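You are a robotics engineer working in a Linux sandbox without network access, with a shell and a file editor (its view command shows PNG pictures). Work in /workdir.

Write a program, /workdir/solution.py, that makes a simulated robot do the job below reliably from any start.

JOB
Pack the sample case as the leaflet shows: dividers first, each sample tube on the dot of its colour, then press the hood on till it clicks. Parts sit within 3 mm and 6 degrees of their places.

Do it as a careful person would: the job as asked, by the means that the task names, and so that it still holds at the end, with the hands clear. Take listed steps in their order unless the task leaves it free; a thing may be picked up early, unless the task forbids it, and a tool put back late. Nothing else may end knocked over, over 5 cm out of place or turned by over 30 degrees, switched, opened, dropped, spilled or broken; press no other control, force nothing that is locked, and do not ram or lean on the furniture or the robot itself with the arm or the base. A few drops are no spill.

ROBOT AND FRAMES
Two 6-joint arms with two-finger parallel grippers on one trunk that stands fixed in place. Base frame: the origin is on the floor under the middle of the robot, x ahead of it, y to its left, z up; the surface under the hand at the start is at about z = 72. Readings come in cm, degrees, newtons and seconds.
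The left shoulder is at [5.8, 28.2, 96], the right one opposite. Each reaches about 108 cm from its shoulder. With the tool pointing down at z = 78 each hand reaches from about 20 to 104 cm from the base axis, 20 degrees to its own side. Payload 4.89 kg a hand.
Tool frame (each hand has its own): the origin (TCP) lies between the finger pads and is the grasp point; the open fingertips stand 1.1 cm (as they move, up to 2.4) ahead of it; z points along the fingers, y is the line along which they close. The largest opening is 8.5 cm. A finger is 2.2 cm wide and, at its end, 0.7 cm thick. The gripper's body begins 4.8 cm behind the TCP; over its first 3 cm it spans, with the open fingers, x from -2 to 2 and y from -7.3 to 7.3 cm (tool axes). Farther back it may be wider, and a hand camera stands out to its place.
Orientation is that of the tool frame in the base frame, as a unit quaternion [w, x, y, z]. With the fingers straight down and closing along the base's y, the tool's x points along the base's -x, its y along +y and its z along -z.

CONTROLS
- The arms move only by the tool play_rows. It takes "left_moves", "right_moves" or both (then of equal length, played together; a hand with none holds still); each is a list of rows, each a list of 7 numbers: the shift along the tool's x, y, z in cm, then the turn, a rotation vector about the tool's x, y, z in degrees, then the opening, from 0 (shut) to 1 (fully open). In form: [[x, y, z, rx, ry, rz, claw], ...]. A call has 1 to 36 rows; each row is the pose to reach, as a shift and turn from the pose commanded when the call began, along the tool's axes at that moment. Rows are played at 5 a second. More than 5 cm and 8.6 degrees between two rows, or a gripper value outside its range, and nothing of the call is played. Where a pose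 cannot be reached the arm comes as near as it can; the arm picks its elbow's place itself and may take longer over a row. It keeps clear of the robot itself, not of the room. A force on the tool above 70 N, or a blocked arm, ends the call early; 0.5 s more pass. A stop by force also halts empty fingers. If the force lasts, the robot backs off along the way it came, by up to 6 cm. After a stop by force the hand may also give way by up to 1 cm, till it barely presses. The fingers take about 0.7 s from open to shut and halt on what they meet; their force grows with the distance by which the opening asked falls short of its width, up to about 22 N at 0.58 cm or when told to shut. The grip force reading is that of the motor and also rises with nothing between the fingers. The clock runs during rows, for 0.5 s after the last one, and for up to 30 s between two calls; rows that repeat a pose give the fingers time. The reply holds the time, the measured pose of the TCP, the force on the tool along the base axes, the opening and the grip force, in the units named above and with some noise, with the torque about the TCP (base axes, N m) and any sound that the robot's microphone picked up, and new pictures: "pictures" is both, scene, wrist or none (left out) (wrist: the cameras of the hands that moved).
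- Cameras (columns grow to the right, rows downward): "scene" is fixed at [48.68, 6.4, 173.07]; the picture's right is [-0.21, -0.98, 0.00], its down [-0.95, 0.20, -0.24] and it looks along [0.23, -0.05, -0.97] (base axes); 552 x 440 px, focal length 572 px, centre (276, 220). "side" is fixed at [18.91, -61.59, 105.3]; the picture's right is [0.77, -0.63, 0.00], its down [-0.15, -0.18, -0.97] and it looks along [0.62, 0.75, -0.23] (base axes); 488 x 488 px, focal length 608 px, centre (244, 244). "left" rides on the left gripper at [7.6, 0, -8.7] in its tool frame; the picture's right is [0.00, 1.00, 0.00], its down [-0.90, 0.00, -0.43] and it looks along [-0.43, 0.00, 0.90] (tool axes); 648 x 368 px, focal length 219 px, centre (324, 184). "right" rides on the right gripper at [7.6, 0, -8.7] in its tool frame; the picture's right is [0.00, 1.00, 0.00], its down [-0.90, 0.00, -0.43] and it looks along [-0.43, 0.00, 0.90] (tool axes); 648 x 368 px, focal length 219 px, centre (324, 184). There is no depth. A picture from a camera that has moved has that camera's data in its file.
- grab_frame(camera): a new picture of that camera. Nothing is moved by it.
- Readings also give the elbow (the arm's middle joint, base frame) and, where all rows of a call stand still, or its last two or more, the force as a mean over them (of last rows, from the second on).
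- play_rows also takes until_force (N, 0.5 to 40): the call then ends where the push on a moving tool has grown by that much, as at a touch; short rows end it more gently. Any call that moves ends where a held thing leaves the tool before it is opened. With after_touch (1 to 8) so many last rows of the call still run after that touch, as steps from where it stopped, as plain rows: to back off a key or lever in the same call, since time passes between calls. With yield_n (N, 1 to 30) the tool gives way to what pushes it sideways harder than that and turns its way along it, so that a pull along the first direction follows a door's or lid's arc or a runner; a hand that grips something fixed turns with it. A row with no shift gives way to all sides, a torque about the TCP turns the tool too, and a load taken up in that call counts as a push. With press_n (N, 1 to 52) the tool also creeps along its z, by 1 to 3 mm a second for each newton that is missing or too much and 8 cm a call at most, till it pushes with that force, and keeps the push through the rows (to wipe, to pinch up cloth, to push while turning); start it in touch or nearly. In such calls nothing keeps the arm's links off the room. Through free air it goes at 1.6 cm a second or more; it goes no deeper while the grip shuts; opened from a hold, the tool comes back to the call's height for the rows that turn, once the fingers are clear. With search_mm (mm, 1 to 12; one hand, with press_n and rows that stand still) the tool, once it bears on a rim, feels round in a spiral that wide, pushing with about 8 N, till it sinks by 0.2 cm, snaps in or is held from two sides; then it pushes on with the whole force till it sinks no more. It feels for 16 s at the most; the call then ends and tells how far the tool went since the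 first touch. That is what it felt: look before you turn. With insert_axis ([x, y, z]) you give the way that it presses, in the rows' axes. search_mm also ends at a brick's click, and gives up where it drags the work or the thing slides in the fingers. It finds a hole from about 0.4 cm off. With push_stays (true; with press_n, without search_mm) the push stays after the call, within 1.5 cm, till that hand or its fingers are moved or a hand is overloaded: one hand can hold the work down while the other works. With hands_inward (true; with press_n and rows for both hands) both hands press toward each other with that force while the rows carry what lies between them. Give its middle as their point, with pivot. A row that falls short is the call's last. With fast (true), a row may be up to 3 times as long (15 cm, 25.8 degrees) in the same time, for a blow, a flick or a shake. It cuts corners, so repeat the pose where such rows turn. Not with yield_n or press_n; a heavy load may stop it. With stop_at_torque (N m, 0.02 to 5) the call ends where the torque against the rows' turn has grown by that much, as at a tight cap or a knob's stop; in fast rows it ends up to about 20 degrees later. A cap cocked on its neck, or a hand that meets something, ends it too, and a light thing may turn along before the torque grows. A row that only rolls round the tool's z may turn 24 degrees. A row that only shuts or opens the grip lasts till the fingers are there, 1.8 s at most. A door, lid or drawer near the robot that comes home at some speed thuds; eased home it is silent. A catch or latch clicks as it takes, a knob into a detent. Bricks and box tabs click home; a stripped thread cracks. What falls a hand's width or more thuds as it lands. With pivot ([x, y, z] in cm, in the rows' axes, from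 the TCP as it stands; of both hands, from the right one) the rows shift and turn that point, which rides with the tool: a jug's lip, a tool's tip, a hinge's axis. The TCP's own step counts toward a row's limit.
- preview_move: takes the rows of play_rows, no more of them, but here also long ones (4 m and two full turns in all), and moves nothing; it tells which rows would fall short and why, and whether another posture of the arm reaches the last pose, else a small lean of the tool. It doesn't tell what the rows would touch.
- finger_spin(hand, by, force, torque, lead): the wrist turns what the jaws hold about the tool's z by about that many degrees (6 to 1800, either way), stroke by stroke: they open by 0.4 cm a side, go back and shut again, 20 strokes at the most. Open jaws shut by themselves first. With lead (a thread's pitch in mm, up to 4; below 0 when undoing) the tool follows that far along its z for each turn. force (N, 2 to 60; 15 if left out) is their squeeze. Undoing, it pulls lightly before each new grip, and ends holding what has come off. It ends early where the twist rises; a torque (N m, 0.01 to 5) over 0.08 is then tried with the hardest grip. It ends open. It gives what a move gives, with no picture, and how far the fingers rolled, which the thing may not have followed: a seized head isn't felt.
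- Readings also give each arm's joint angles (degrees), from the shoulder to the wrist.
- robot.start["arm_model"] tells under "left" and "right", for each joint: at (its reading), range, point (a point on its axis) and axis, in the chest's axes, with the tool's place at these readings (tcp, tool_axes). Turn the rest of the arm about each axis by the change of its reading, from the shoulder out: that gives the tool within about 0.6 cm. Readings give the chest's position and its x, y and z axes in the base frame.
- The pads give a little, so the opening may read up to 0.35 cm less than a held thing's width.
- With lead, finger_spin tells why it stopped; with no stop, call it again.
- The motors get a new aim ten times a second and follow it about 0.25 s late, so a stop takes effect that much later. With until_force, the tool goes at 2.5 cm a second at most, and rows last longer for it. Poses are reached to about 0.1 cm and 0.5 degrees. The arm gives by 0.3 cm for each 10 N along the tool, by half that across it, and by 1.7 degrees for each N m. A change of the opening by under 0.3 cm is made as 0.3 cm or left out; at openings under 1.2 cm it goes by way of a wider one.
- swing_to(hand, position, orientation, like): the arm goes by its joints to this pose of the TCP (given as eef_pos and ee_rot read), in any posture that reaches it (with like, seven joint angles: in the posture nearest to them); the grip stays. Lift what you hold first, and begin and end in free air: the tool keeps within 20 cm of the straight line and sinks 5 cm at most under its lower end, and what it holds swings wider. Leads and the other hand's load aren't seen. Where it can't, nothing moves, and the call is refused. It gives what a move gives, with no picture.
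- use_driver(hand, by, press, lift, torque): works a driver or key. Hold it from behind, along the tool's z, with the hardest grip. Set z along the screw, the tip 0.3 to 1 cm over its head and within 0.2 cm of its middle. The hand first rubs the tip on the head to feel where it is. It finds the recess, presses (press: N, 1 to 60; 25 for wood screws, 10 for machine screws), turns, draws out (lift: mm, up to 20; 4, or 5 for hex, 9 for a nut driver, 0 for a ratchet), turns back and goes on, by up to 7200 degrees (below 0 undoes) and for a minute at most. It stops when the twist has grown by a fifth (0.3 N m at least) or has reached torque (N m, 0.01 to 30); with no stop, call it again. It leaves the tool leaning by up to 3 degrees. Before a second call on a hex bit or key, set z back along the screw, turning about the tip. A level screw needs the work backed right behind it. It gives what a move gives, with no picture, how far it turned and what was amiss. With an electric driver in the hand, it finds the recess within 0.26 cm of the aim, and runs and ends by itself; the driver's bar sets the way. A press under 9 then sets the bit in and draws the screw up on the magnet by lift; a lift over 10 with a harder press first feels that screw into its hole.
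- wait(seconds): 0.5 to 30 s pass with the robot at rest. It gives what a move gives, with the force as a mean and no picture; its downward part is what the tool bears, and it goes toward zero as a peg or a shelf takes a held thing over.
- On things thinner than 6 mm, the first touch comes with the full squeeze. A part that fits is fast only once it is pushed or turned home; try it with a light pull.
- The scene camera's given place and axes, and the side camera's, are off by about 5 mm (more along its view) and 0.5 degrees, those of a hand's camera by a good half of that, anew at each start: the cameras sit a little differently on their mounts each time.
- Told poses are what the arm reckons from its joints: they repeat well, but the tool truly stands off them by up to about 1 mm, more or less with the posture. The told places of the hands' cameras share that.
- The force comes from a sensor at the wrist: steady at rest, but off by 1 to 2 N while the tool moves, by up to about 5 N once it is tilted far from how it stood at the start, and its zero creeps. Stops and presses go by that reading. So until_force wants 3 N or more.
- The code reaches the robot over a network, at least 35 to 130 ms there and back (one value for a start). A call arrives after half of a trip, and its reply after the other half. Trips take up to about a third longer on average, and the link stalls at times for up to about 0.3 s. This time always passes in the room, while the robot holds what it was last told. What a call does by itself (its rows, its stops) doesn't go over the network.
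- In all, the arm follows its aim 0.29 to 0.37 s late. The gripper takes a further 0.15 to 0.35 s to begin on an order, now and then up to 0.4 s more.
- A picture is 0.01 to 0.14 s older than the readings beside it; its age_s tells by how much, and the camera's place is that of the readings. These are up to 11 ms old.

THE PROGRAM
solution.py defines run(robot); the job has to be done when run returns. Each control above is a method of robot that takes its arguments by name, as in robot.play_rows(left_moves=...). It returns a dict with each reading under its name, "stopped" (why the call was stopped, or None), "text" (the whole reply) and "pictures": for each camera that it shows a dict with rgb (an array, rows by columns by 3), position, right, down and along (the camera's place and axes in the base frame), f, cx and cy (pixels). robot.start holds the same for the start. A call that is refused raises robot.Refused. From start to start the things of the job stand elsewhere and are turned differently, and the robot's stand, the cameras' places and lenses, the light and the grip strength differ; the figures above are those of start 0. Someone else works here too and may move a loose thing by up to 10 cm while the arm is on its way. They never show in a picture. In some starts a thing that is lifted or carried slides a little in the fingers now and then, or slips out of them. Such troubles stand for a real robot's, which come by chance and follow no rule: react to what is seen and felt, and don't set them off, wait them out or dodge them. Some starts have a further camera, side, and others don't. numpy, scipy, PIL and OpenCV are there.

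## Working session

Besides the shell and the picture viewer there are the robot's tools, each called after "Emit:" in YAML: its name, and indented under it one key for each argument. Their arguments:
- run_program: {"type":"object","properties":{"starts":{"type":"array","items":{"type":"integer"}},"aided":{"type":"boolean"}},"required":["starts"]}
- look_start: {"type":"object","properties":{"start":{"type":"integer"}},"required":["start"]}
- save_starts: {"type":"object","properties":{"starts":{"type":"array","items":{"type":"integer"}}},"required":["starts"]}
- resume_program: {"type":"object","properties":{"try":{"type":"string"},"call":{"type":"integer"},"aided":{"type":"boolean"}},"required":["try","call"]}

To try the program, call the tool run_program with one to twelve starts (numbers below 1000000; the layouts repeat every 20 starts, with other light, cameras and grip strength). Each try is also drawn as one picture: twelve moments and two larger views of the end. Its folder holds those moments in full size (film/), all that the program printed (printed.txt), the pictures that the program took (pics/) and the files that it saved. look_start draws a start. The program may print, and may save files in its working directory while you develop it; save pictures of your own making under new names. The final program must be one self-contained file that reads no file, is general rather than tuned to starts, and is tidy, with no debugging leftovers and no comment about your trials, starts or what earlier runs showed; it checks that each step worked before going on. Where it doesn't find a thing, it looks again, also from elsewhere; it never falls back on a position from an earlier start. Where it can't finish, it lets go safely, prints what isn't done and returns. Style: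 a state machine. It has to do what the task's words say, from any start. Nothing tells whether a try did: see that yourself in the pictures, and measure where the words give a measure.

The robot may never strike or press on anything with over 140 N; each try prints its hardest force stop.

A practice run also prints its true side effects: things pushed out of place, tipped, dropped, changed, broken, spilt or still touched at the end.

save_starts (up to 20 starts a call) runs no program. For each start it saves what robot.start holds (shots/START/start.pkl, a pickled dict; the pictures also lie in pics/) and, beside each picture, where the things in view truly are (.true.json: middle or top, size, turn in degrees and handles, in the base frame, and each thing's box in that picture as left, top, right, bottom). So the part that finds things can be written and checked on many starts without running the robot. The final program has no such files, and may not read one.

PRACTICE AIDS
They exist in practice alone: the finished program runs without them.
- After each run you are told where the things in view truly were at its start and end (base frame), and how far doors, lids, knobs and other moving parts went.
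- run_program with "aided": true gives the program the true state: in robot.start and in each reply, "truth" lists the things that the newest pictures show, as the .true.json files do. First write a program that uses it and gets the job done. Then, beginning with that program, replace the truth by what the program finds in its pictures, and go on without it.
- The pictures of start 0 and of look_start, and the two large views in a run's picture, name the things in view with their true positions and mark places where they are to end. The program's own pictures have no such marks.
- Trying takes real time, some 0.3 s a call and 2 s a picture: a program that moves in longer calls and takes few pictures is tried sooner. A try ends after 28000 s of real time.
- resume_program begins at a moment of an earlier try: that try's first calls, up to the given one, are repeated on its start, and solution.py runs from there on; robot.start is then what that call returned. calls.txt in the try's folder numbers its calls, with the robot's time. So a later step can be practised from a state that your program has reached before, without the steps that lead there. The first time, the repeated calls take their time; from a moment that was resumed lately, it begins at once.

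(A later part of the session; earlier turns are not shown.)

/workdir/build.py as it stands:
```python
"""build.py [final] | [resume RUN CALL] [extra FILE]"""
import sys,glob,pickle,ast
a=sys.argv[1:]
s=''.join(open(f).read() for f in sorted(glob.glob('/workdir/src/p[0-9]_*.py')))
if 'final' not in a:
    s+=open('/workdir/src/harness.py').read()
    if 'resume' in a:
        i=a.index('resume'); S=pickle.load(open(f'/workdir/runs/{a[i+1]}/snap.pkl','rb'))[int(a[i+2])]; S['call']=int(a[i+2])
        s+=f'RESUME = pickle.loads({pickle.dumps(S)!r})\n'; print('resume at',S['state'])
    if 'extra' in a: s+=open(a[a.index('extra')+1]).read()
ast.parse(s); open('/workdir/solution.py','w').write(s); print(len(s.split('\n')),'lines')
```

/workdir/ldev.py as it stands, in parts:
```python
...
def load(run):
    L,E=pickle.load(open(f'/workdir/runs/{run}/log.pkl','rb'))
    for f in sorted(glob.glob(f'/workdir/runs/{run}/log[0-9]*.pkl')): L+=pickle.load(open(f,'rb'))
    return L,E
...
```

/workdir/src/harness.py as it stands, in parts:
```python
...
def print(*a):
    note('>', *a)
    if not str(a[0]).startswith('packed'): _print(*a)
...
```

```bash
cd /workdir && for r in 014_start101 017_start110 021_start136 034_start147; do echo == $r; grep -B4 -A7 "TROUBLE the fingers missed" runs/$r/notes.txt | cut -c1-170; done
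```

```text
== 014_start101
  find red tube [64, 65] True .83+.99 err[-0.06 -0.01 -0.1 ] tilt 0.5/0
PICK red tube left #138 t=318
  plan ('left', 'cost 0.0 slant 1 width 1.6', True) cpu 0.2
  refine red tube [66] True .77+.99 err[-0.03  0.03 -0.29] tilt 0.6/0
TROUBLE the fingers missed it
> pick red tube: the fingers missed it
RECOVER red tube left #144 t=329
SEEK red tube left #145 t=330
  case [67, 68, 69] 0.04 .82+.21 .82+.21 .25+.13 err[-0.13 -0.06  0.05] tilt 0.0/0
  find red tube [67, 68, 69] True .82+.99 err[-0.04 -0.01 -0.01] tilt 1.1/0
LOCATE red tube left #148 t=337
  plan ('left', 'cost 0.0 slant 1 width 1.6', True) cpu 0.1
== 017_start110
  refine black tube [92] True .54+.44 err[-0.18 -0.09  0.5 ] tilt 109.3/90
HAND_OVER black tube left #188 t=470
  hold [93, 94] 0.56+0.57 0.51+0.62 slid [-0.15  0.02 -0.06 -0.44  1.13  0.  ] err[0.07 0.45 0.32] tilt 47.2/31
  hold [95, 96] 0.54+0.46 0.54+0.52 slid [ 0.01  0.01 -0.06 -0.07 -0.43 -0.  ] err[0.04 0.41 0.27] tilt 47.6/31
TROUBLE the fingers missed it
> hand_over black tube: the fingers missed it
RECOVER black tube left #199 t=488
HAND_OVER black tube left #200 t=489
  hold [97, 98] 0.52+0.54 0.58+0.55 slid [-0.4   0.05 -0.05  0.09  7.64  0.27] err[0.03 0.45 0.26] tilt 41.6/32
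  hold [99, 100] 0.52+0.44 0.54+0.56 slid [-0.18 -0.01 -0.18  0.23 -0.32 -0.32] err[-0.04  0.4   0.  ] tilt 42.0/32
TROUBLE the fingers missed it
> hand_over black tube: the fingers missed it
RECOVER black tube left #211 t=506
HAND_OVER black tube left #212 t=507
  hold [101, 102] 0.63+0.49 0.70+0.48 slid [-0.54 -0.04  0.1  -0.58  5.59 -0.61] err[-0.03  0.22 -0.02] tilt 39.4/35
  hold [103, 104] 0.69+0.48 0.73+0.46 slid [-0.4  -0.04  0.07 -0.35  4.18  0.1 ] err[-0.04  0.03 -0.08] tilt 35.7/35
CARRY black tube right #224 t=525
  case [105] 0.19 .89+.76 err[-0.01  0.01  0.05] tilt 0.0/0
--
  refine yellow tube [130] True .54+.41 err[-0.62  0.44  0.16] tilt 118.2/90
HAND_OVER yellow tube left #290 t=660
  hold [131, 132] 0.39+0.31 0.55+0.64 slid [-0.23  0.04 -0.7  -0.17  4.97 -0.53] err[-0.11  0.46  0.35] tilt 59.7/39
  hold [133, 134] 0.50+0.69 0.50+0.69 slid [-0.11 -0.02 -0.    0.23  1.6  -0.  ] err[-0.07  0.46  0.34] tilt 58.2/39
TROUBLE the fingers missed it
> hand_over yellow tube: the fingers missed it
RECOVER yellow tube left #301 t=680
HAND_OVER yellow tube left #302 t=682
  hold [135, 136] 0.49+0.65 0.49+0.65 slid [-0.09 -0.03  0.04  0.2   2.26 -0.  ] err[0.26 0.41 0.4 ] tilt 59.2/43
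  hold [137, 138] 0.50+0.67 0.47+0.71 slid [-0.06 -0.   -0.01  0.04 -0.38  0.  ] err[0.22 0.38 0.33] tilt 59.5/43
TROUBLE the fingers missed it
> hand_over yellow tube: the fingers missed it
RECOVER yellow tube left #313 t=699
HAND_OVER yellow tube left #314 t=700
  hold [139, 140] 0.46+0.66 0.51+0.68 slid [-0.38  0.06  0.17 -0.01  5.1  -0.39] err[0.21 0.14 0.42] tilt 56.0/45
  hold [141, 142] 0.44+0.72 0.49+0.72 slid [-0.44  0.03 -0.11  0.28  4.63  0.06] err[0.09 0.2  0.22] tilt 52.0/45
CARRY yellow tube right #326 t=718
  case [143] 0.07 .92+.67 err[-0.03 -0.02  0.05] tilt 0.0/0
--
  find white tube [230] True .49+.69 .36+.65 .53+.65 .32+.46 err[-1.78  1.34  1.31] tilt 0.3/90
PICK white tube left #513 t=1142
  plan ('left', 'cost 0.0 slant 0 width 1.6', True) cpu 0.1
  refine white tube [231] True .52+.42 err[-1.78  1.32  1.28] tilt 1.1/90
TROUBLE the fingers missed it
> pick white tube: the fingers missed it
GIVE_UP white tube left #519 t=1157
> SKIP white tube
CHOOSE  left #519 t=1157
INSPECT hood left #519 t=1157
  case [232, 233] 0.26 .81+.72 err[0.05 0.06 0.05] tilt 0.0/0
  refine black tube [232, 233] True .81+.82 err[ 0.01 -0.07 -0.12] tilt 0.6/0
--
  find hood [250] True .70+.59 .39+.56 .42+.42 .44+.45 .38+.48 .37+.41 .34+-.05 err[-0.54 -0.73  0.48] tilt 0.2/155
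PICK hood left #550 t=1252
  plan ('left', 'cost 0.2 slant 0 width 1.2', True) cpu 0.0
  refine hood [251] True .52+.41 err[-0.52 -0.75  0.5 ] tilt 0.1/155
TROUBLE the fingers missed it
> pick hood: the fingers missed it
RECOVER hood left #556 t=1264
SEEK hood left #557 t=1265
  case [252, 253, 254] 0.03 .74+.58 err[-0.02  0.17  0.05] tilt 0.0/0
  fallen 0.30+0.34 0.38+0.28 0.33+0.27
  find hood [252, 253, 254] False .42+.54 .37+.50 .45+.52 .36+.41 .31+.36 .36+.43 .39+-.07 
  fallen 
== 021_start136
  find first short divider [34, 35, 36] True .99+.87 .75+.00 .65+.00 .43+.01 .43+.01 .40+.17 .39+.18 err[ 0.03 -0.06 -0.01] tilt 23.5/24 LOOSE
PICK first short divider right #61 t=170
  plan ('right', 'cost 4.1 slant 24 width 0.3', True) cpu 0.1
  refine first short divider [37] True 1.00+.62 err[ 0.03 -0.06 -0.01] tilt 23.5/24
TROUBLE the fingers missed it
> pick first short divider: the fingers missed it
RECOVER first short divider right #67 t=213
SEEK first short divider right #68 t=214
  case [38, 39, 40] 0.02 .94+.45 .95+.45 err[0.07 0.05 0.05] tilt 0.0/0
  fallen 0.79+0.80 0.77+0.80 0.76+0.81 0.80+0.79 0.74+0.79 0.80+0.80 0.74+0.79 0.79+0.80 0.73+0.80 0.79+0.80 0.79+0.80 0.79+0.80
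  find first short divider [38, 39, 40] True .70+.85 .51+.00 .49+.00 .44+.15 .36+.13 .35+.17 .42+.18 err[ 0.08  0.04 -0.01] tilt 12.7/13 LOOSE
LOCATE first short divider right #71 t=220
--
  find first short divider [41, 42, 43] True .68+.78 .99+.90 .99+.92 .99+.90 .43+.72 .49+.60 .75+.00 err[0.06 0.01 0.02] tilt 11.9/13 LOOSE
PICK first short divider right #74 t=255
  plan ('right', 'cost 1.0 slant 12 width 0.3', True) cpu 0.1
  refine first short divider [44] True 1.00+.53 err[0.06 0.01 0.02] tilt 11.9/13
TROUBLE the fingers missed it
> pick first short divider: the fingers missed it
RECOVER first short divider right #80 t=296
SEEK first short divider right #81 t=297
  case [45, 46, 47] 0.01 .94+.45 .94+.45 err[0.07 0.05 0.05] tilt 0.0/0
  fallen 0.93+0.68 0.76+0.81 0.79+0.65 0.93+0.68 0.58+0.63 0.83+0.80 0.80+0.80 0.65+0.60 0.68+0.57 0.90+0.65 0.68+0.84 0.92+0.65
  find first short divider [45, 46, 47] True 1.00+.94 .51+.00 .80+-.00 .34+.10 .38+.10 .35+.08 .41+.07 err[ 1.16  0.59 -0.9 ] tilt 78.2/11 LOOSE
LOCATE first short divider right #84 t=304
--
  find first short divider [55, 56, 57] True 1.00+.89 .48+.00 .48+-.00 .38+.11 .36+.08 .39+.07 .42+.07 err[ 0.08  0.17 -0.18] tilt 169.7/11 LOOSE
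PICK first short divider right #96 t=401
  plan ('right', 'cost 29.5 slant 33 width 0.3', False) cpu 0.8
  refine first short divider [58] True .56+.03 err[ 0.08  0.17 -0.18] tilt 169.7/11
TROUBLE the fingers missed it
> pick first short divider: the fingers missed it
RECOVER first short divider right #102 t=441
SEEK first short divider right #103 t=443
  case [59, 60, 61] 0.01 .94+.46 err[0.06 0.04 0.05] tilt 0.0/0
  fallen 0.77+0.77 0.95+0.59 0.70+0.83 0.78+0.77 0.72+0.77 0.97+0.59 0.96+0.58 0.68+0.84 0.66+0.82 0.68+0.83 0.95+0.59 0.68+0.83
  find first short divider [59, 60, 61] True 1.00+.94 .53+.00 .91+.00 .42+.13 .44+.14 .39+.13 .38+.12 err[0.05 0.08 0.03] tilt 8.2/9 LOOSE
LOCATE first short divider right #106 t=450
--
  find first short divider [65, 66, 67] True 1.00+.90 .79+-.00 .63+.00 .40+.18 .41+.17 .40+.08 .40+.10 err[ 0.07 -0.01  0.05] tilt 10.4/11 LOOSE
PICK first short divider right #112 t=508
  plan ('right', 'cost 1.5 slant 16 width 0.3', True) cpu 0.0
  refine first short divider [68] True 1.00+.63 err[ 0.07 -0.01  0.05] tilt 10.4/11
TROUBLE the fingers missed it
> pick first short divider: the fingers missed it
RECOVER first short divider right #118 t=534
SEEK first short divider right #119 t=535
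  case [69, 70, 71] 0.03 .96+.44 .96+.44 err[0.09 0.03 0.05] tilt 0.0/0
  fallen 0.96+0.63 0.78+0.79 0.72+0.85 0.96+0.62 0.96+0.62 0.80+0.79 0.74+0.79 0.72+0.84 0.68+0.85 0.95+0.62 0.72+0.84 0.71+0.84
  find first short divider [69, 70, 71] True 1.00+.94 .52+.00 .93+.00 .41+.10 .38+.14 .34+.11 .35+.11 err[0.07 0.02 0.05] tilt 9.2/11 LOOSE
LOCATE first short divider right #122 t=542
--
  find first short divider [75, 76, 77] True 1.00+.91 .68+.00 .64+.00 .40+.10 .46+.13 .43+.17 .41+.16 err[ 0.06 -0.01  0.03] tilt 10.7/11 LOOSE
PICK first short divider right #128 t=576
  plan ('right', 'cost 1.6 slant 16 width 0.3', True) cpu 0.0
  refine first short divider [78] True 1.00+.54 err[ 0.06 -0.01  0.03] tilt 10.7/11
TROUBLE the fingers missed it
> pick first short divider: the fingers missed it
RECOVER first short divider right #134 t=602
SEEK first short divider right #135 t=603
  case [79, 80, 81] 0.02 .93+.45 .93+.45 err[0.06 0.03 0.05] tilt 0.0/0
  fallen 0.79+0.80 0.79+0.79 0.68+0.84 0.79+0.79 0.72+0.79 0.79+0.79 0.72+0.79 0.69+0.82 0.67+0.80 0.68+0.82 0.69+0.82 0.68+0.82
  find first short divider [79, 80, 81] True 1.00+.94 .47+.00 .92+.00 .42+.07 .42+.08 .45+.12 .44+.12 err[0.06 0.03 0.05] tilt 11.6/11 LOOSE
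LOCATE first short divider right #138 t=610
--
  find first short divider [82, 83, 84] True 1.00+.97 .45+.00 .60+.01 .51+.08 .44+.10 .44+.07 .39+.08 err[0.06 0.16 0.04] tilt 18.2/11 LOOSE
PICK first short divider right #141 t=630
  plan ('right', 'cost 4.4 slant 18 width 0.3', True) cpu 0.1
  refine first short divider [85] True .75+.11 err[0.06 0.16 0.04] tilt 18.2/11
TROUBLE the fingers missed it
> pick first short divider: the fingers missed it
RECOVER first short divider right #148 t=661
SEEK first short divider right #149 t=662
  case [86, 87, 88] 0.02 .95+.45 err[0.08 0.03 0.05] tilt 0.0/0
  fallen 0.81+0.81 0.81+0.81 0.78+0.81 0.82+0.81 0.76+0.81 0.82+0.81 0.76+0.81 0.82+0.81 0.76+0.81 0.77+0.82 0.77+0.82 0.77+0.82
  find first short divider [86, 87, 88] True 1.00+.93 .51+.00 .94+.00 .37+.09 .36+.09 .40+.12 .41+.12 err[0.05 0.05 0.05] tilt 14.7/15 LOOSE
LOCATE first short divider right #152 t=669
--
  find first short divider [89, 90, 91] True 1.00+.97 .78+.00 .49+.00 .43+.08 .43+.09 .44+.07 .43+.10 err[0.06 0.04 0.04] tilt 14.4/15 LOOSE
PICK first short divider right #155 t=686
  plan ('right', 'cost 4.0 slant 14 width 0.3', True) cpu 0.1
  refine first short divider [92] True 1.00+.61 err[0.06 0.04 0.04] tilt 14.4/15
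TROUBLE the fingers missed it
> pick first short divider: the fingers missed it
RECOVER first short divider right #161 t=709
SEEK first short divider right #162 t=710
  case [93, 94, 95] 0.01 .95+.45 .95+.45 .28+.23 err[0.07 0.03 0.05] tilt 0.0/0
  fallen 0.79+0.80 0.95+0.62 0.71+0.85 0.80+0.79 0.72+0.79 0.96+0.60 0.96+0.60 0.71+0.84 0.67+0.84 0.72+0.85 0.81+0.59 0.78+0.80
  find first short divider [93, 94, 95] True 1.00+.95 .51+.00 .90+.00 .34+.12 .35+.14 .36+.14 .40+.15 err[0.1  0.   0.02] tilt 9.6/11 LOOSE
LOCATE first short divider right #166 t=719
--
  find first short divider [99, 100, 101] True 1.00+.90 .71+.00 .64+.00 .37+.08 .43+.09 .47+.17 .45+.16 err[ 0.03 -0.01  0.03] tilt 12.0/12 LOOSE
PICK first short divider right #172 t=756
  plan ('right', 'cost 3.8 slant 27 width 0.3', True) cpu 0.0
  refine first short divider [102] True 1.00+.65 err[ 0.03 -0.01  0.03] tilt 12.0/12
TROUBLE the fingers missed it
> pick first short divider: the fingers missed it
GIVE_UP first short divider right #178 t=784
SET_DOWN first short divider right #178 t=784
FINISH first short divider right #178 t=784
> Not done: first short divider, second short divider, third short divider, black tube, red tube, yellow tube, blue tube, purple tube, orange tube, green tube, white tube
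== 034_start147
  find hood [241, 242, 243] True .26+-.07 .52+.55 .50+.51 .47+.49 .21+.38 .49+.47 .34+.51 err[-0.85 -0.08  1.57] tilt 25.1/155 LOOSE
PICK hood left #586 t=1384
  plan ('left', 'cost 4.5 slant 25 width 1.2', True) cpu 0.1
  refine hood [244] True .62+-.06 err[-0.85 -0.08  1.57] tilt 25.1/155
TROUBLE the fingers missed it
> pick hood: the fingers missed it
RECOVER hood left #592 t=1398
SEEK hood left #593 t=1399
  case [245, 246, 247] 0.04 .79+.54 err[-0.05 -0.07  0.05] tilt 0.0/0
  fallen 0.36+0.43 0.26+0.33 0.22+0.33 0.44+0.42 0.25+0.32 0.22+0.33 0.28+0.32 0.21+0.33
  find hood [245, 246, 247] False .27+-.12 .48+.46 .27+.41 .33+.46 .23+.37 .51+.45 .17+.34 
  case [248, 249, 250] 0.12 .83+.82 err[ 0.05 -0.14  0.05] tilt 0.0/0
--
  find hood [272, 273, 274] True .27+-.08 .49+.58 .48+.56 .44+.54 .43+.42 .20+.41 .39+.53 err[-0.87 -0.04  1.62] tilt 26.5/155 LOOSE
PICK hood left #629 t=1533
  plan ('right', 'cost 5.0 slant 26 width 1.2', True) cpu 0.1
  refine hood [275] True .60+.62 err[-0.87 -0.04  1.62] tilt 26.5/155
TROUBLE the fingers missed it
> pick hood: the fingers missed it
GIVE_UP hood right #636 t=1553
SET_DOWN hood right #636 t=1553
FINISH hood right #636 t=1553
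> Not done: hood
```

```bash
cd /workdir; awk 'NR>=160 && NR<=215 {printf "%s:%s%s(%.1f) ", $1,$2,($4=="grab_frame"?"G":""),$2-p} {p=$2}' runs/052_start217/calls.txt; echo; ls runs/052_start217/pics | grep png | sed -n 72,92p | tr '\n' ' '; cat runs/052_start217/pics/080_*.json | head -c 600
```

```text
160:350.1(1.3) 161:350.2G(0.1) 162:355.1(4.9) 163:357.2(2.1) 164:359.3(2.1) 165:361.8(2.5) 166:363.5(1.7) 167:364.5(1.0) 168:366.4(1.9) 169:368.6(2.2) 170:370.5(1.9) 171:371.8(1.3) 172:373.9(2.1) 173:375.8(1.9) 174:377.7(1.9) 175:395.3(17.6) 176:397.2(1.9) 177:399.1(1.9) 178:401.4(2.3) 179:403.1(1.7) 180:404.0(0.9) 181:405.9(1.9) 182:408.0(2.1) 183:410.1(2.1) 184:412.4(2.3) 185:417.1(4.7) 186:418.8(1.7) 187:420.1(1.3) 188:420.2G(0.1) 189:421.7(1.5) 190:424.2(2.5) 191:425.5(1.3) 192:425.6G(0.1) 193:427.1(1.5) 194:429.2(2.1) 195:431.7(2.5) 196:433.8(2.1) 197:434.9(1.1) 198:436.2(1.3) 199:436.3G(0.1) 200:441.3(5.0) 201:443.4(2.1) 202:445.3(1.9) 203:447.8(2.5) 204:449.5(1.7) 205:450.5(1.0) 206:452.4(1.9) 207:454.4(2.0) 208:456.5(2.1) 209:459.1(2.6) 210:462.9(3.8) 211:464.5(1.6) 212:465.8(1.3) 213:465.9G(0.1) 214:467.4(1.5) 215:469.9(2.5) 
179_left.png 183_left.png 184_right.png 187_left.png 188_right.png 195_left.png 196_right.png 198_left.png 199_left.png 201_left.png 208_left.png 209_left.png 210_left.png 211_left.png 213_left.png 214_left.png 216_left.png 221_left.png 225_left.png 226_right.png 229_left.png {"position": [63.16, 16.82, 87.79], "right": [-0.036, 0.9993, -0.0047], "down": [0.902, 0.0346, 0.4304], "along": [0.4303, 0.0112, -0.9026], "f": 218.7, "cx": 324.0, "cy": 184.0, "age_s": 0.035}
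```

```bash
cd /workdir && cat > solution.py <<'E'
def run(robot):
    r = robot.start
    print(r['left_eef_pos'], r['left_finger_gap'], r['left_grip_force'], r['stopped'], r['text'][-200:])
    for _ in range(2):
        r = robot.play_rows(left_moves=[[0]*7]*2, pictures='wrist')
        print(r['left_finger_gap'], r['left_grip_force'])
E
```

```text
(no output)
```

Emit:
resume_program:
  try: "052_start217"
  call: 169
  aided: true

```text
start 217: the program ran to its end; ended at 371 s after 2 calls; force stops 0; side effects: none; picture: runs/053_start217/film.png
truly, at the start (base frame, cm): sample case middle [68.9, 12.8, 73.5], turned -88.0 degrees; long divider middle [70.7, -4.3, 73.7], turned -11.0 degrees; short divider middle [69.0, -13.1, 73.7], turned -11.0 degrees; short divider middle [69.6, -10.2, 73.7], turned -11.0 degrees; short divider middle [70.1, -7.2, 73.7], turned -11.0 degrees; sample tube middle [57.0, 9.6, 75.3], turned 113.0 degrees; sample tube middle [57.4, 44.2, 75.3], turned -38.0 degrees; sample tube middle [85.1, 22.4, 75.3], turned -91.0 degrees; sample tube middle [69.3, 26.9, 75.3], turned 150.0 degrees; sample tube middle [87.6, 33.2, 75.3], turned 118.0 degrees; sample tube middle [49.8, 24.8, 75.3], turned -46.0 degrees; sample tube middle [65.5, 33.9, 75.3], turned 155.0 degrees; sample tube middle [57.3, 24.2, 75.3], turned 50.0 degrees; case hood middle [81.5, 9.7, 76.1], turned -90.0 degrees; thumb nut middle [67.0, 40.7, 72.8], turned 0.0 degrees; divider rack middle [69.8, -8.7, 72.6], turned -11.0 degrees
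truly, at the end (base frame, cm): sample case middle [68.9, 12.9, 73.5], turned -88.0 degrees; long divider middle [68.8, 12.9, 73.7], turned -88.0 degrees; short divider middle [68.7, 17.1, 73.7], turned 2.0 degrees; short divider middle [69.0, 8.7, 73.7], turned 2.0 degrees; short divider middle [68.8, 12.9, 73.7], turned 2.0 degrees; sample tube middle [70.7, 19.2, 75.8], turned 115.0 degrees; sample tube middle [70.9, 15.0, 75.8], turned -51.0 degrees; sample tube middle [79.1, 26.4, 75.3], turned -113.0 degrees; sample tube middle [69.3, 26.9, 75.3], turned 150.0 degrees; sample tube middle [87.6, 33.2, 75.3], turned 118.0 degrees; sample tube middle [49.8, 24.8, 75.3], turned -46.0 degrees; sample tube middle [65.5, 33.9, 75.3], turned 155.0 degrees; sample tube middle [57.3, 24.2, 75.3], turned 50.0 degrees; case hood middle [81.5, 9.7, 76.1], turned -90.0 degrees; leaflet middle [102.4, 12.6, 85.3], turned -89.0 degrees; loose plunger middle [79.6, 40.2, 73.5], turned -90.0 degrees
[85.17, 22.4, 79.8] 0.0 24.7 None ]
right_elbow: [-2.59, -35.82, 137.2]
left joints allow a turn about the tool's z of: [180.0, -170.0]
chest position: [0.01, -0.0, 96.0]
chest axes: [[1.0, 0.0, 0.0], [0.0, 1.0, 0.0], [0.0, 0.0, 1.0]]
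0.0 25.2
0.0 24.7
```

```bash
cd /workdir && cp old/solution_052.py solution.py && python - <<'E'
import cv2,numpy as np,glob
fs=[f for n in (164,165,166,172,173) for f in glob.glob(f'runs/052_start217/pics/{n}_*.png')][:4]; print(fs)
im=[cv2.imread(f) for f in fs]
cv2.imwrite('tmp/a.png',np.vstack([np.hstack(im[:2]),np.hstack(im[2:])]))
E
```

```text
['runs/052_start217/pics/172_left.png']Traceback (most recent call last):
  File "<stdin>", line 4, in <module>
    return _nx.concatenate(arrs, 1, dtype=dtype, casting=casting)
           ~~~~~~~~~~~~~~~^^^^^^^^^^^^^^^^^^^^^^^^^^^^^^^^^^^^^^^
ValueError: need at least one array to concatenate
```

View /workdir/tmp/a.png

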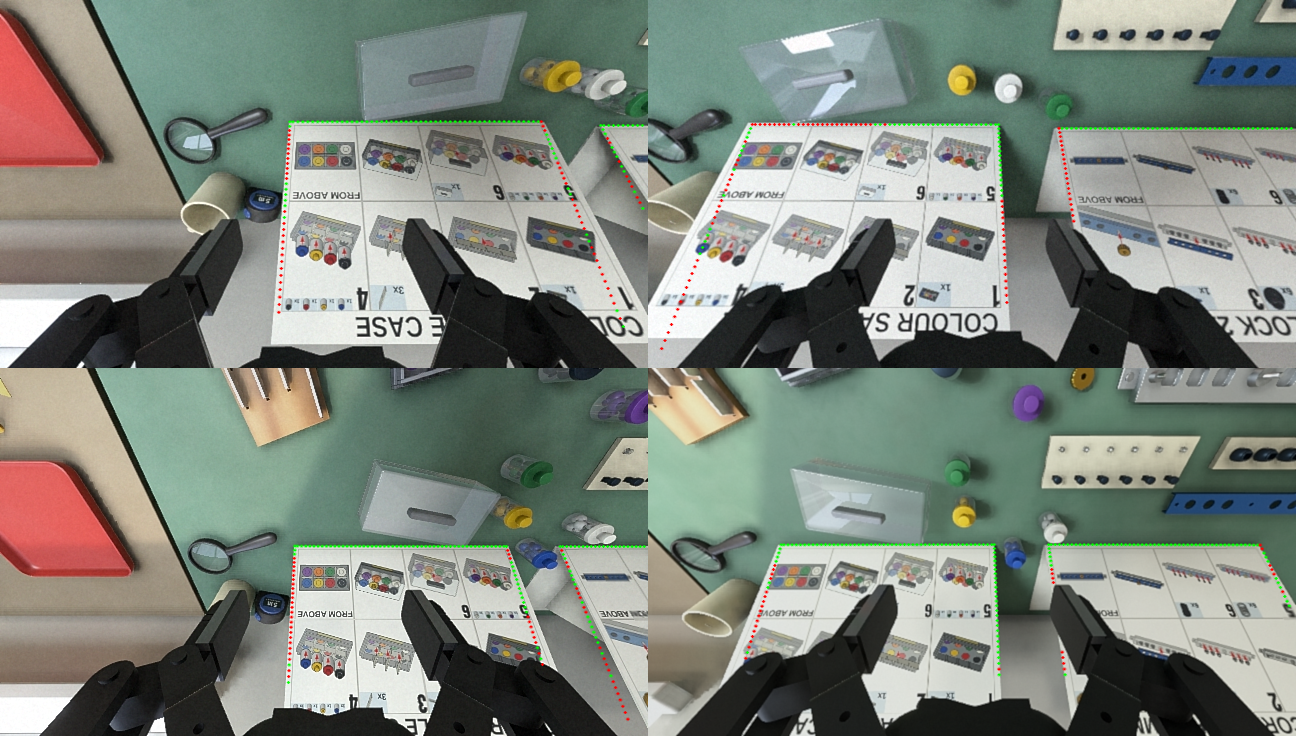

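```bash
cd /workdir && python - <<'E'
import cv2,numpy as np,glob,json
fs=[f for f in sorted(glob.glob('runs/052_start217/pics/*_left.png')) if 148<=int(f.split('/')[-1][:3])<=172]
P=[json.load(open(f[:-3]+'json'))['position'] for f in fs]
for f,p in zip(fs,P): print(f[-12:],p)
i=[k for k,p in enumerate(P) if p[0]>75 and 90<p[2]<93][0]
im=[cv2.imread(f) for f in fs[i-1:i+1]]
cv2.imwrite('tmp/a.png',np.hstack(im))
E
```

```text
152_left.png [63.34, 20.9, 97.91]
155_left.png [63.32, 20.87, 96.08]
160_left.png [63.51, 20.83, 92.29]
167_left.png [63.52, 20.88, 92.64]
171_left.png [50.87, 50.67, 94.9]
172_left.png [49.18, 39.75, 94.7]Traceback (most recent call last):
  File "<stdin>", line 5, in <module>
IndexError: list index out of range
```

View /workdir/tmp/a.png

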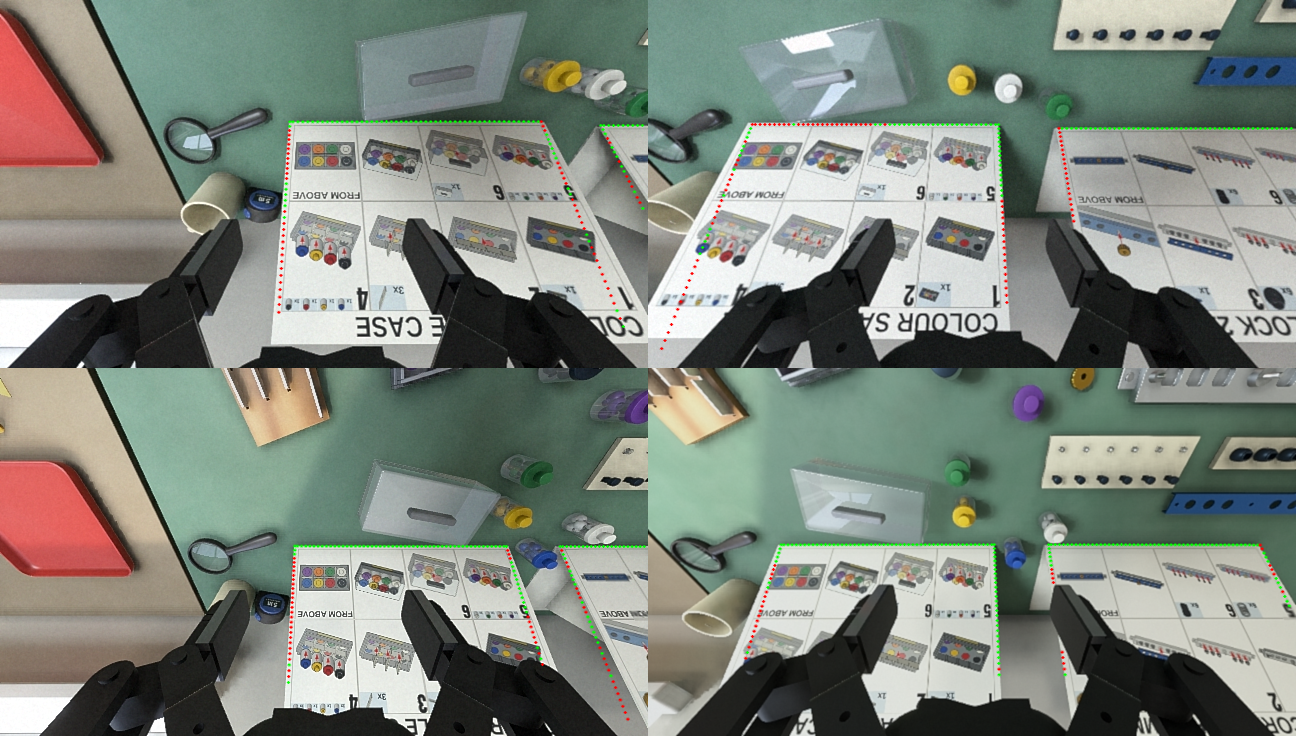

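```bash
cd /workdir && python - <<'E'
import cv2,numpy as np,glob,json
ims=[]
for run,xy in (('217',(85.1,22.4)),('218',(96.7,12.7))):
    fs=sorted(glob.glob(f'runs/052_start{run}/pics/*_left.png')+glob.glob(f'runs/052_start{run}/pics/*_right.png'))
    P=np.array([json.load(open(f[:-3]+'json'))['position'] for f in fs])
    I=[k for k,p in enumerate(P) if np.linalg.norm(p[:2]-xy)<12 and 86<p[2]<93]
    print([(fs[k][-13:],P[k]) for k in I]); ims.append(cv2.imread(fs[I[-2] if len(I)>1 else I[0]]))
cv2.imwrite('tmp/b.png',np.hstack(ims))
E
```

```text
[('/008_left.png', array([76.35, 21.59, 92.42])), ('/201_left.png', array([77.37, 22.29, 91.38])), ('/349_left.png', array([79.95, 33.04, 91.38])), ('/378_left.png', array([81.5 , 17.52, 92.63]))]
[('/343_left.png', array([86.66, 15.38, 88.96]))]
```

```bash
cd /workdir && python - <<'E'
import cv2,numpy as np
cv2.imwrite('tmp/b.png',np.hstack([cv2.imread('runs/052_start217/pics/201_left.png'),cv2.imread('runs/052_start218/pics/343_left.png')]))
E
```

```text
(no output)
```

View /workdir/tmp/b.png

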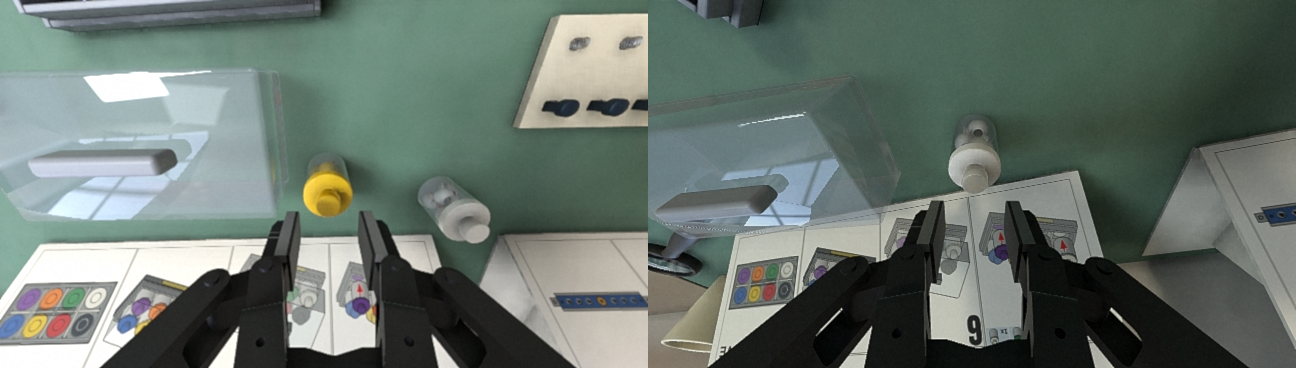

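```bash
cd /workdir && cat > meas.py <<'E'
import numpy as np,sys
for line in open(sys.argv[1]):
    n,c,d,t,h=line.split('|'); f=lambda s:np.array(s.split(),float)
    c=f(c); d=f(d).reshape(4,3); t=f(t).reshape(8,2); h=f(h); a=np.radians(c[2]); R=np.array([[np.cos(a),-np.sin(a)],[np.sin(a),np.cos(a)]])
    L=lambda p:(p-c[:2])@R; w=lambda x:abs((x+90)%180-90)
    dl=L(d[:,:2]); de=[np.linalg.norm(dl[0])]+list(np.linalg.norm(dl[1:][np.argsort(dl[1:,0])]-[(-4.2,0),(0,0),(4.2,0)],axis=1))
    te=np.linalg.norm(L(t)-[((i%4-1.5)*4.2,(.5-i//4)*4.2) for i in range(8)],axis=1)
    print(n,'dividers %.1f mm %.0f deg, tubes %.1f mm, hood %.1f mm %.0f deg'%(10*max(de),w(d[:,2]-c[2]-[0,90,90,90]).max(),10*te.max(),10*np.linalg.norm(L(h[:2])),w(h[2]-c[2])))
E
cat > tmp/e52.txt <<'E'
200|67.7 -1.8 -89|67.7 -1.8 91 67.7 2.4 1 67.8 -6.0 1 67.7 -1.8 1|69.8 4.6 69.9 0.3 69.8 -3.9 69.9 -8.0 65.6 4.5 65.6 0.3 65.6 -3.9 65.7 -8.1|67.7 -1.8 -89
201|58.2 1.3 15|58.2 1.3 15 54.1 0.2 104 62.3 2.4 105 58.2 1.3 105|51.5 1.8 55.5 2.9 59.6 3.9 63.7 5.0 52.5 -2.2 56.6 -1.1 60.8 0 64.7 1.0|58.2 1.3 15
202|63.2 -0.6 -94|63.2 -0.6 86 63.5 3.6 -4 62.8 -4.8 -4 63.1 -0.6 -4|65.8 5.5 65.4 1.4 65.0 -2.9 64.8 -7.0 61.5 5.8 61.2 1.7 60.9 -2.5 60.7 -6.8|63.2 -0.6 -94
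203|68.3 -0.9 -90|68.3 -0.9 90 68.3 3.3 0 68.3 -5.1 0 68.3 -0.9 0|70.4 5.4 70.4 1.2 70.3 -3.1 70.3 -7.2 66.2 5.4 66.1 1.2 66.1 -3.0 66.1 -7.2|68.3 -0.9 -90
214|68 7.7 -97|68 7.7 83 68.5 11.9 -6 67.5 3.5 -7 68 7.7 -7|70.8 13.7 70.2 9.6 69.8 5.4 69.3 1.2 66.5 14.3 66.0 10.0 65.6 5.9 65.1 1.8|68 7.7 -97
215|59.6 -0.2 28|59.6 -0.2 29 55.9 -2.2 -62 63.3 1.8 -61 59.6 -0.2 -62|53.1 -1.3 56.7 0.7 60.5 2.7 64.2 4.7 55.1 -5.0 58.7 -3.1 62.5 -1.0 66.1 1.0|59.6 -0.2 -151
216|58.8 7.3 85|58.8 7.3 85 58.4 3.2 -5 59.2 11.6 -4 58.8 7.4 -5|56.2 1.2 56.4 5.4 56.8 9.6 57.1 13.8 60.3 0.9 60.7 5.1 61.0 9.2 61.3 13.4|58.8 7.3 -95
217|68.8 12.9 -88|68.8 12.9 -88 68.6 17.1 2 69.0 8.7 2 68.8 12.9 2|70.6 19.3 70.8 15.0 71.0 10.9 71.1 6.6 66.5 19.1 66.6 14.9 66.8 10.7 67.0 6.5|68.8 12.9 -88
218|75.7 0.8 32|75.7 0.8 31 72.1 -1.4 -58 79.2 3.0 -58 75.7 0.7 -59|69.2 -0.8 72.7 1.5 76.3 3.6 79.9 5.9 71.4 -4.4 75.0 -2.1 78.5 0.1 82.2 2.3|75.7 0.8 31
219|74.4 9.3 -92|74.5 9.3 -92 74.6 13.6 -2 74.3 5.2 -2 74.5 9.3 -2|76.7 15.6 76.6 11.3 76.5 7.1 76.2 3.0 72.5 15.8 72.3 11.5 72.3 7.3 72.1 3.1|74.4 9.3 -92
E
python meas.py tmp/e52.txt; cat > ends.py <<'E'
import cv2,numpy as np,glob,json,sys
rows=[[],[]]
for line in open(sys.argv[2]):
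    n,c=line.split('|')[:2]; c=np.array(c.split(),float); d=f'runs/{sys.argv[1]}_start{n}'
    k=json.load(open(d+'/pics/000_scene.json')); F=sorted(glob.glob(d+'/film/*.png'))
    for r,f,z in ((0,d+'/pics/000_scene.png',73),(1,F[-1],77)):
        im=cv2.imread(f); s=im.shape[1]/(2*k['cx']); v=np.r_[c[:2],z]-k['position']; q=[s*(k['f']*(v@k[a])/(v@k['along'])+k[b]) for a,b in (('right','cx'),('down','cy'))]
        m=int(24*s*k['f']/(v@k['along'])); o=cv2.resize(cv2.getRectSubPix(im,(m,m),tuple(q)),(250,250),interpolation=cv2.INTER_CUBIC); cv2.putText(o,n,(4,18),0,.6,(0,255,255),2); rows[r].append(o)
cv2.imwrite('tmp/b.png',np.vstack([np.hstack(rows[r][i:i+5]) for i in (0,5) for r in (0,1)]))
E
python ends.py 052 tmp/e52.txt
```

```text
200 dividers 0.7 mm 0 deg, tubes 1.4 mm, hood 0.0 mm 0 deg
201 dividers 0.5 mm 1 deg, tubes 2.2 mm, hood 0.0 mm 0 deg
202 dividers 1.1 mm 0 deg, tubes 1.6 mm, hood 0.0 mm 0 deg
203 dividers 0.0 mm 0 deg, tubes 1.4 mm, hood 0.0 mm 0 deg
214 dividers 0.3 mm 1 deg, tubes 2.0 mm, hood 0.0 mm 0 deg
215 dividers 0.3 mm 1 deg, tubes 1.1 mm, hood 0.0 mm 1 deg
216 dividers 1.2 mm 1 deg, tubes 1.6 mm, hood 0.0 mm 0 deg
217 dividers 0.5 mm 0 deg, tubes 0.8 mm, hood 0.0 mm 0 deg
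218 dividers 1.0 mm 1 deg, tubes 1.2 mm, hood 0.0 mm 1 deg
219 dividers 1.2 mm 0 deg, tubes 1.3 mm, hood 0.0 mm 0 deg
```

View /workdir/tmp/b.png

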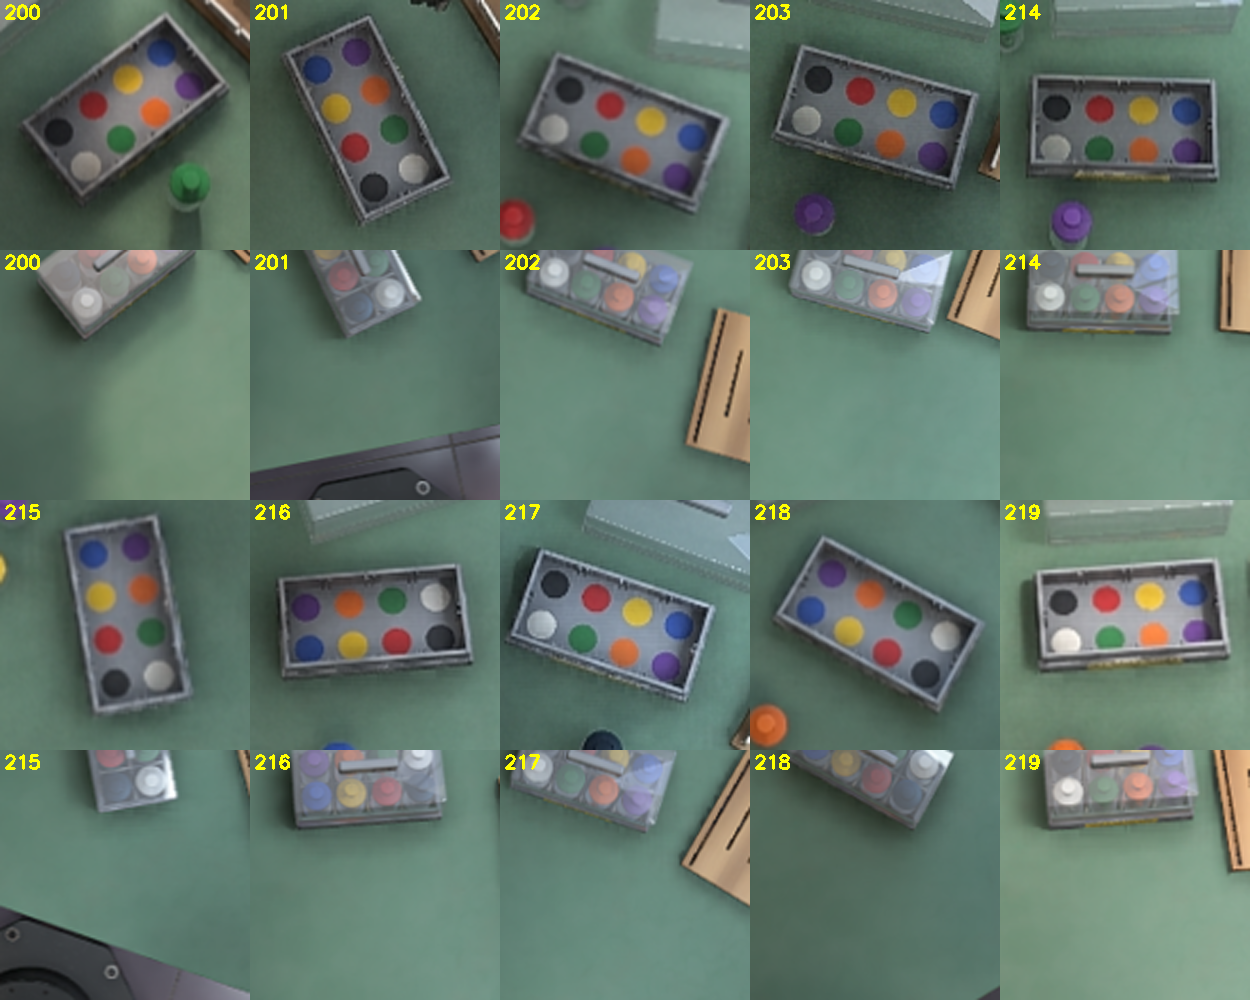

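```bash
cd /workdir && python build.py final && cmp solution.py runs/052_start200/solution.py && echo same; python -c "
import cv2,glob
print(cv2.imread(sorted(glob.glob('runs/052_start200/film/*.png'))[-1]).shape, cv2.imread('runs/052_start200/pics/000_scene.png').shape)"
```

```text
1944 lines
same
(400, 640, 3) (440, 552, 3)
```

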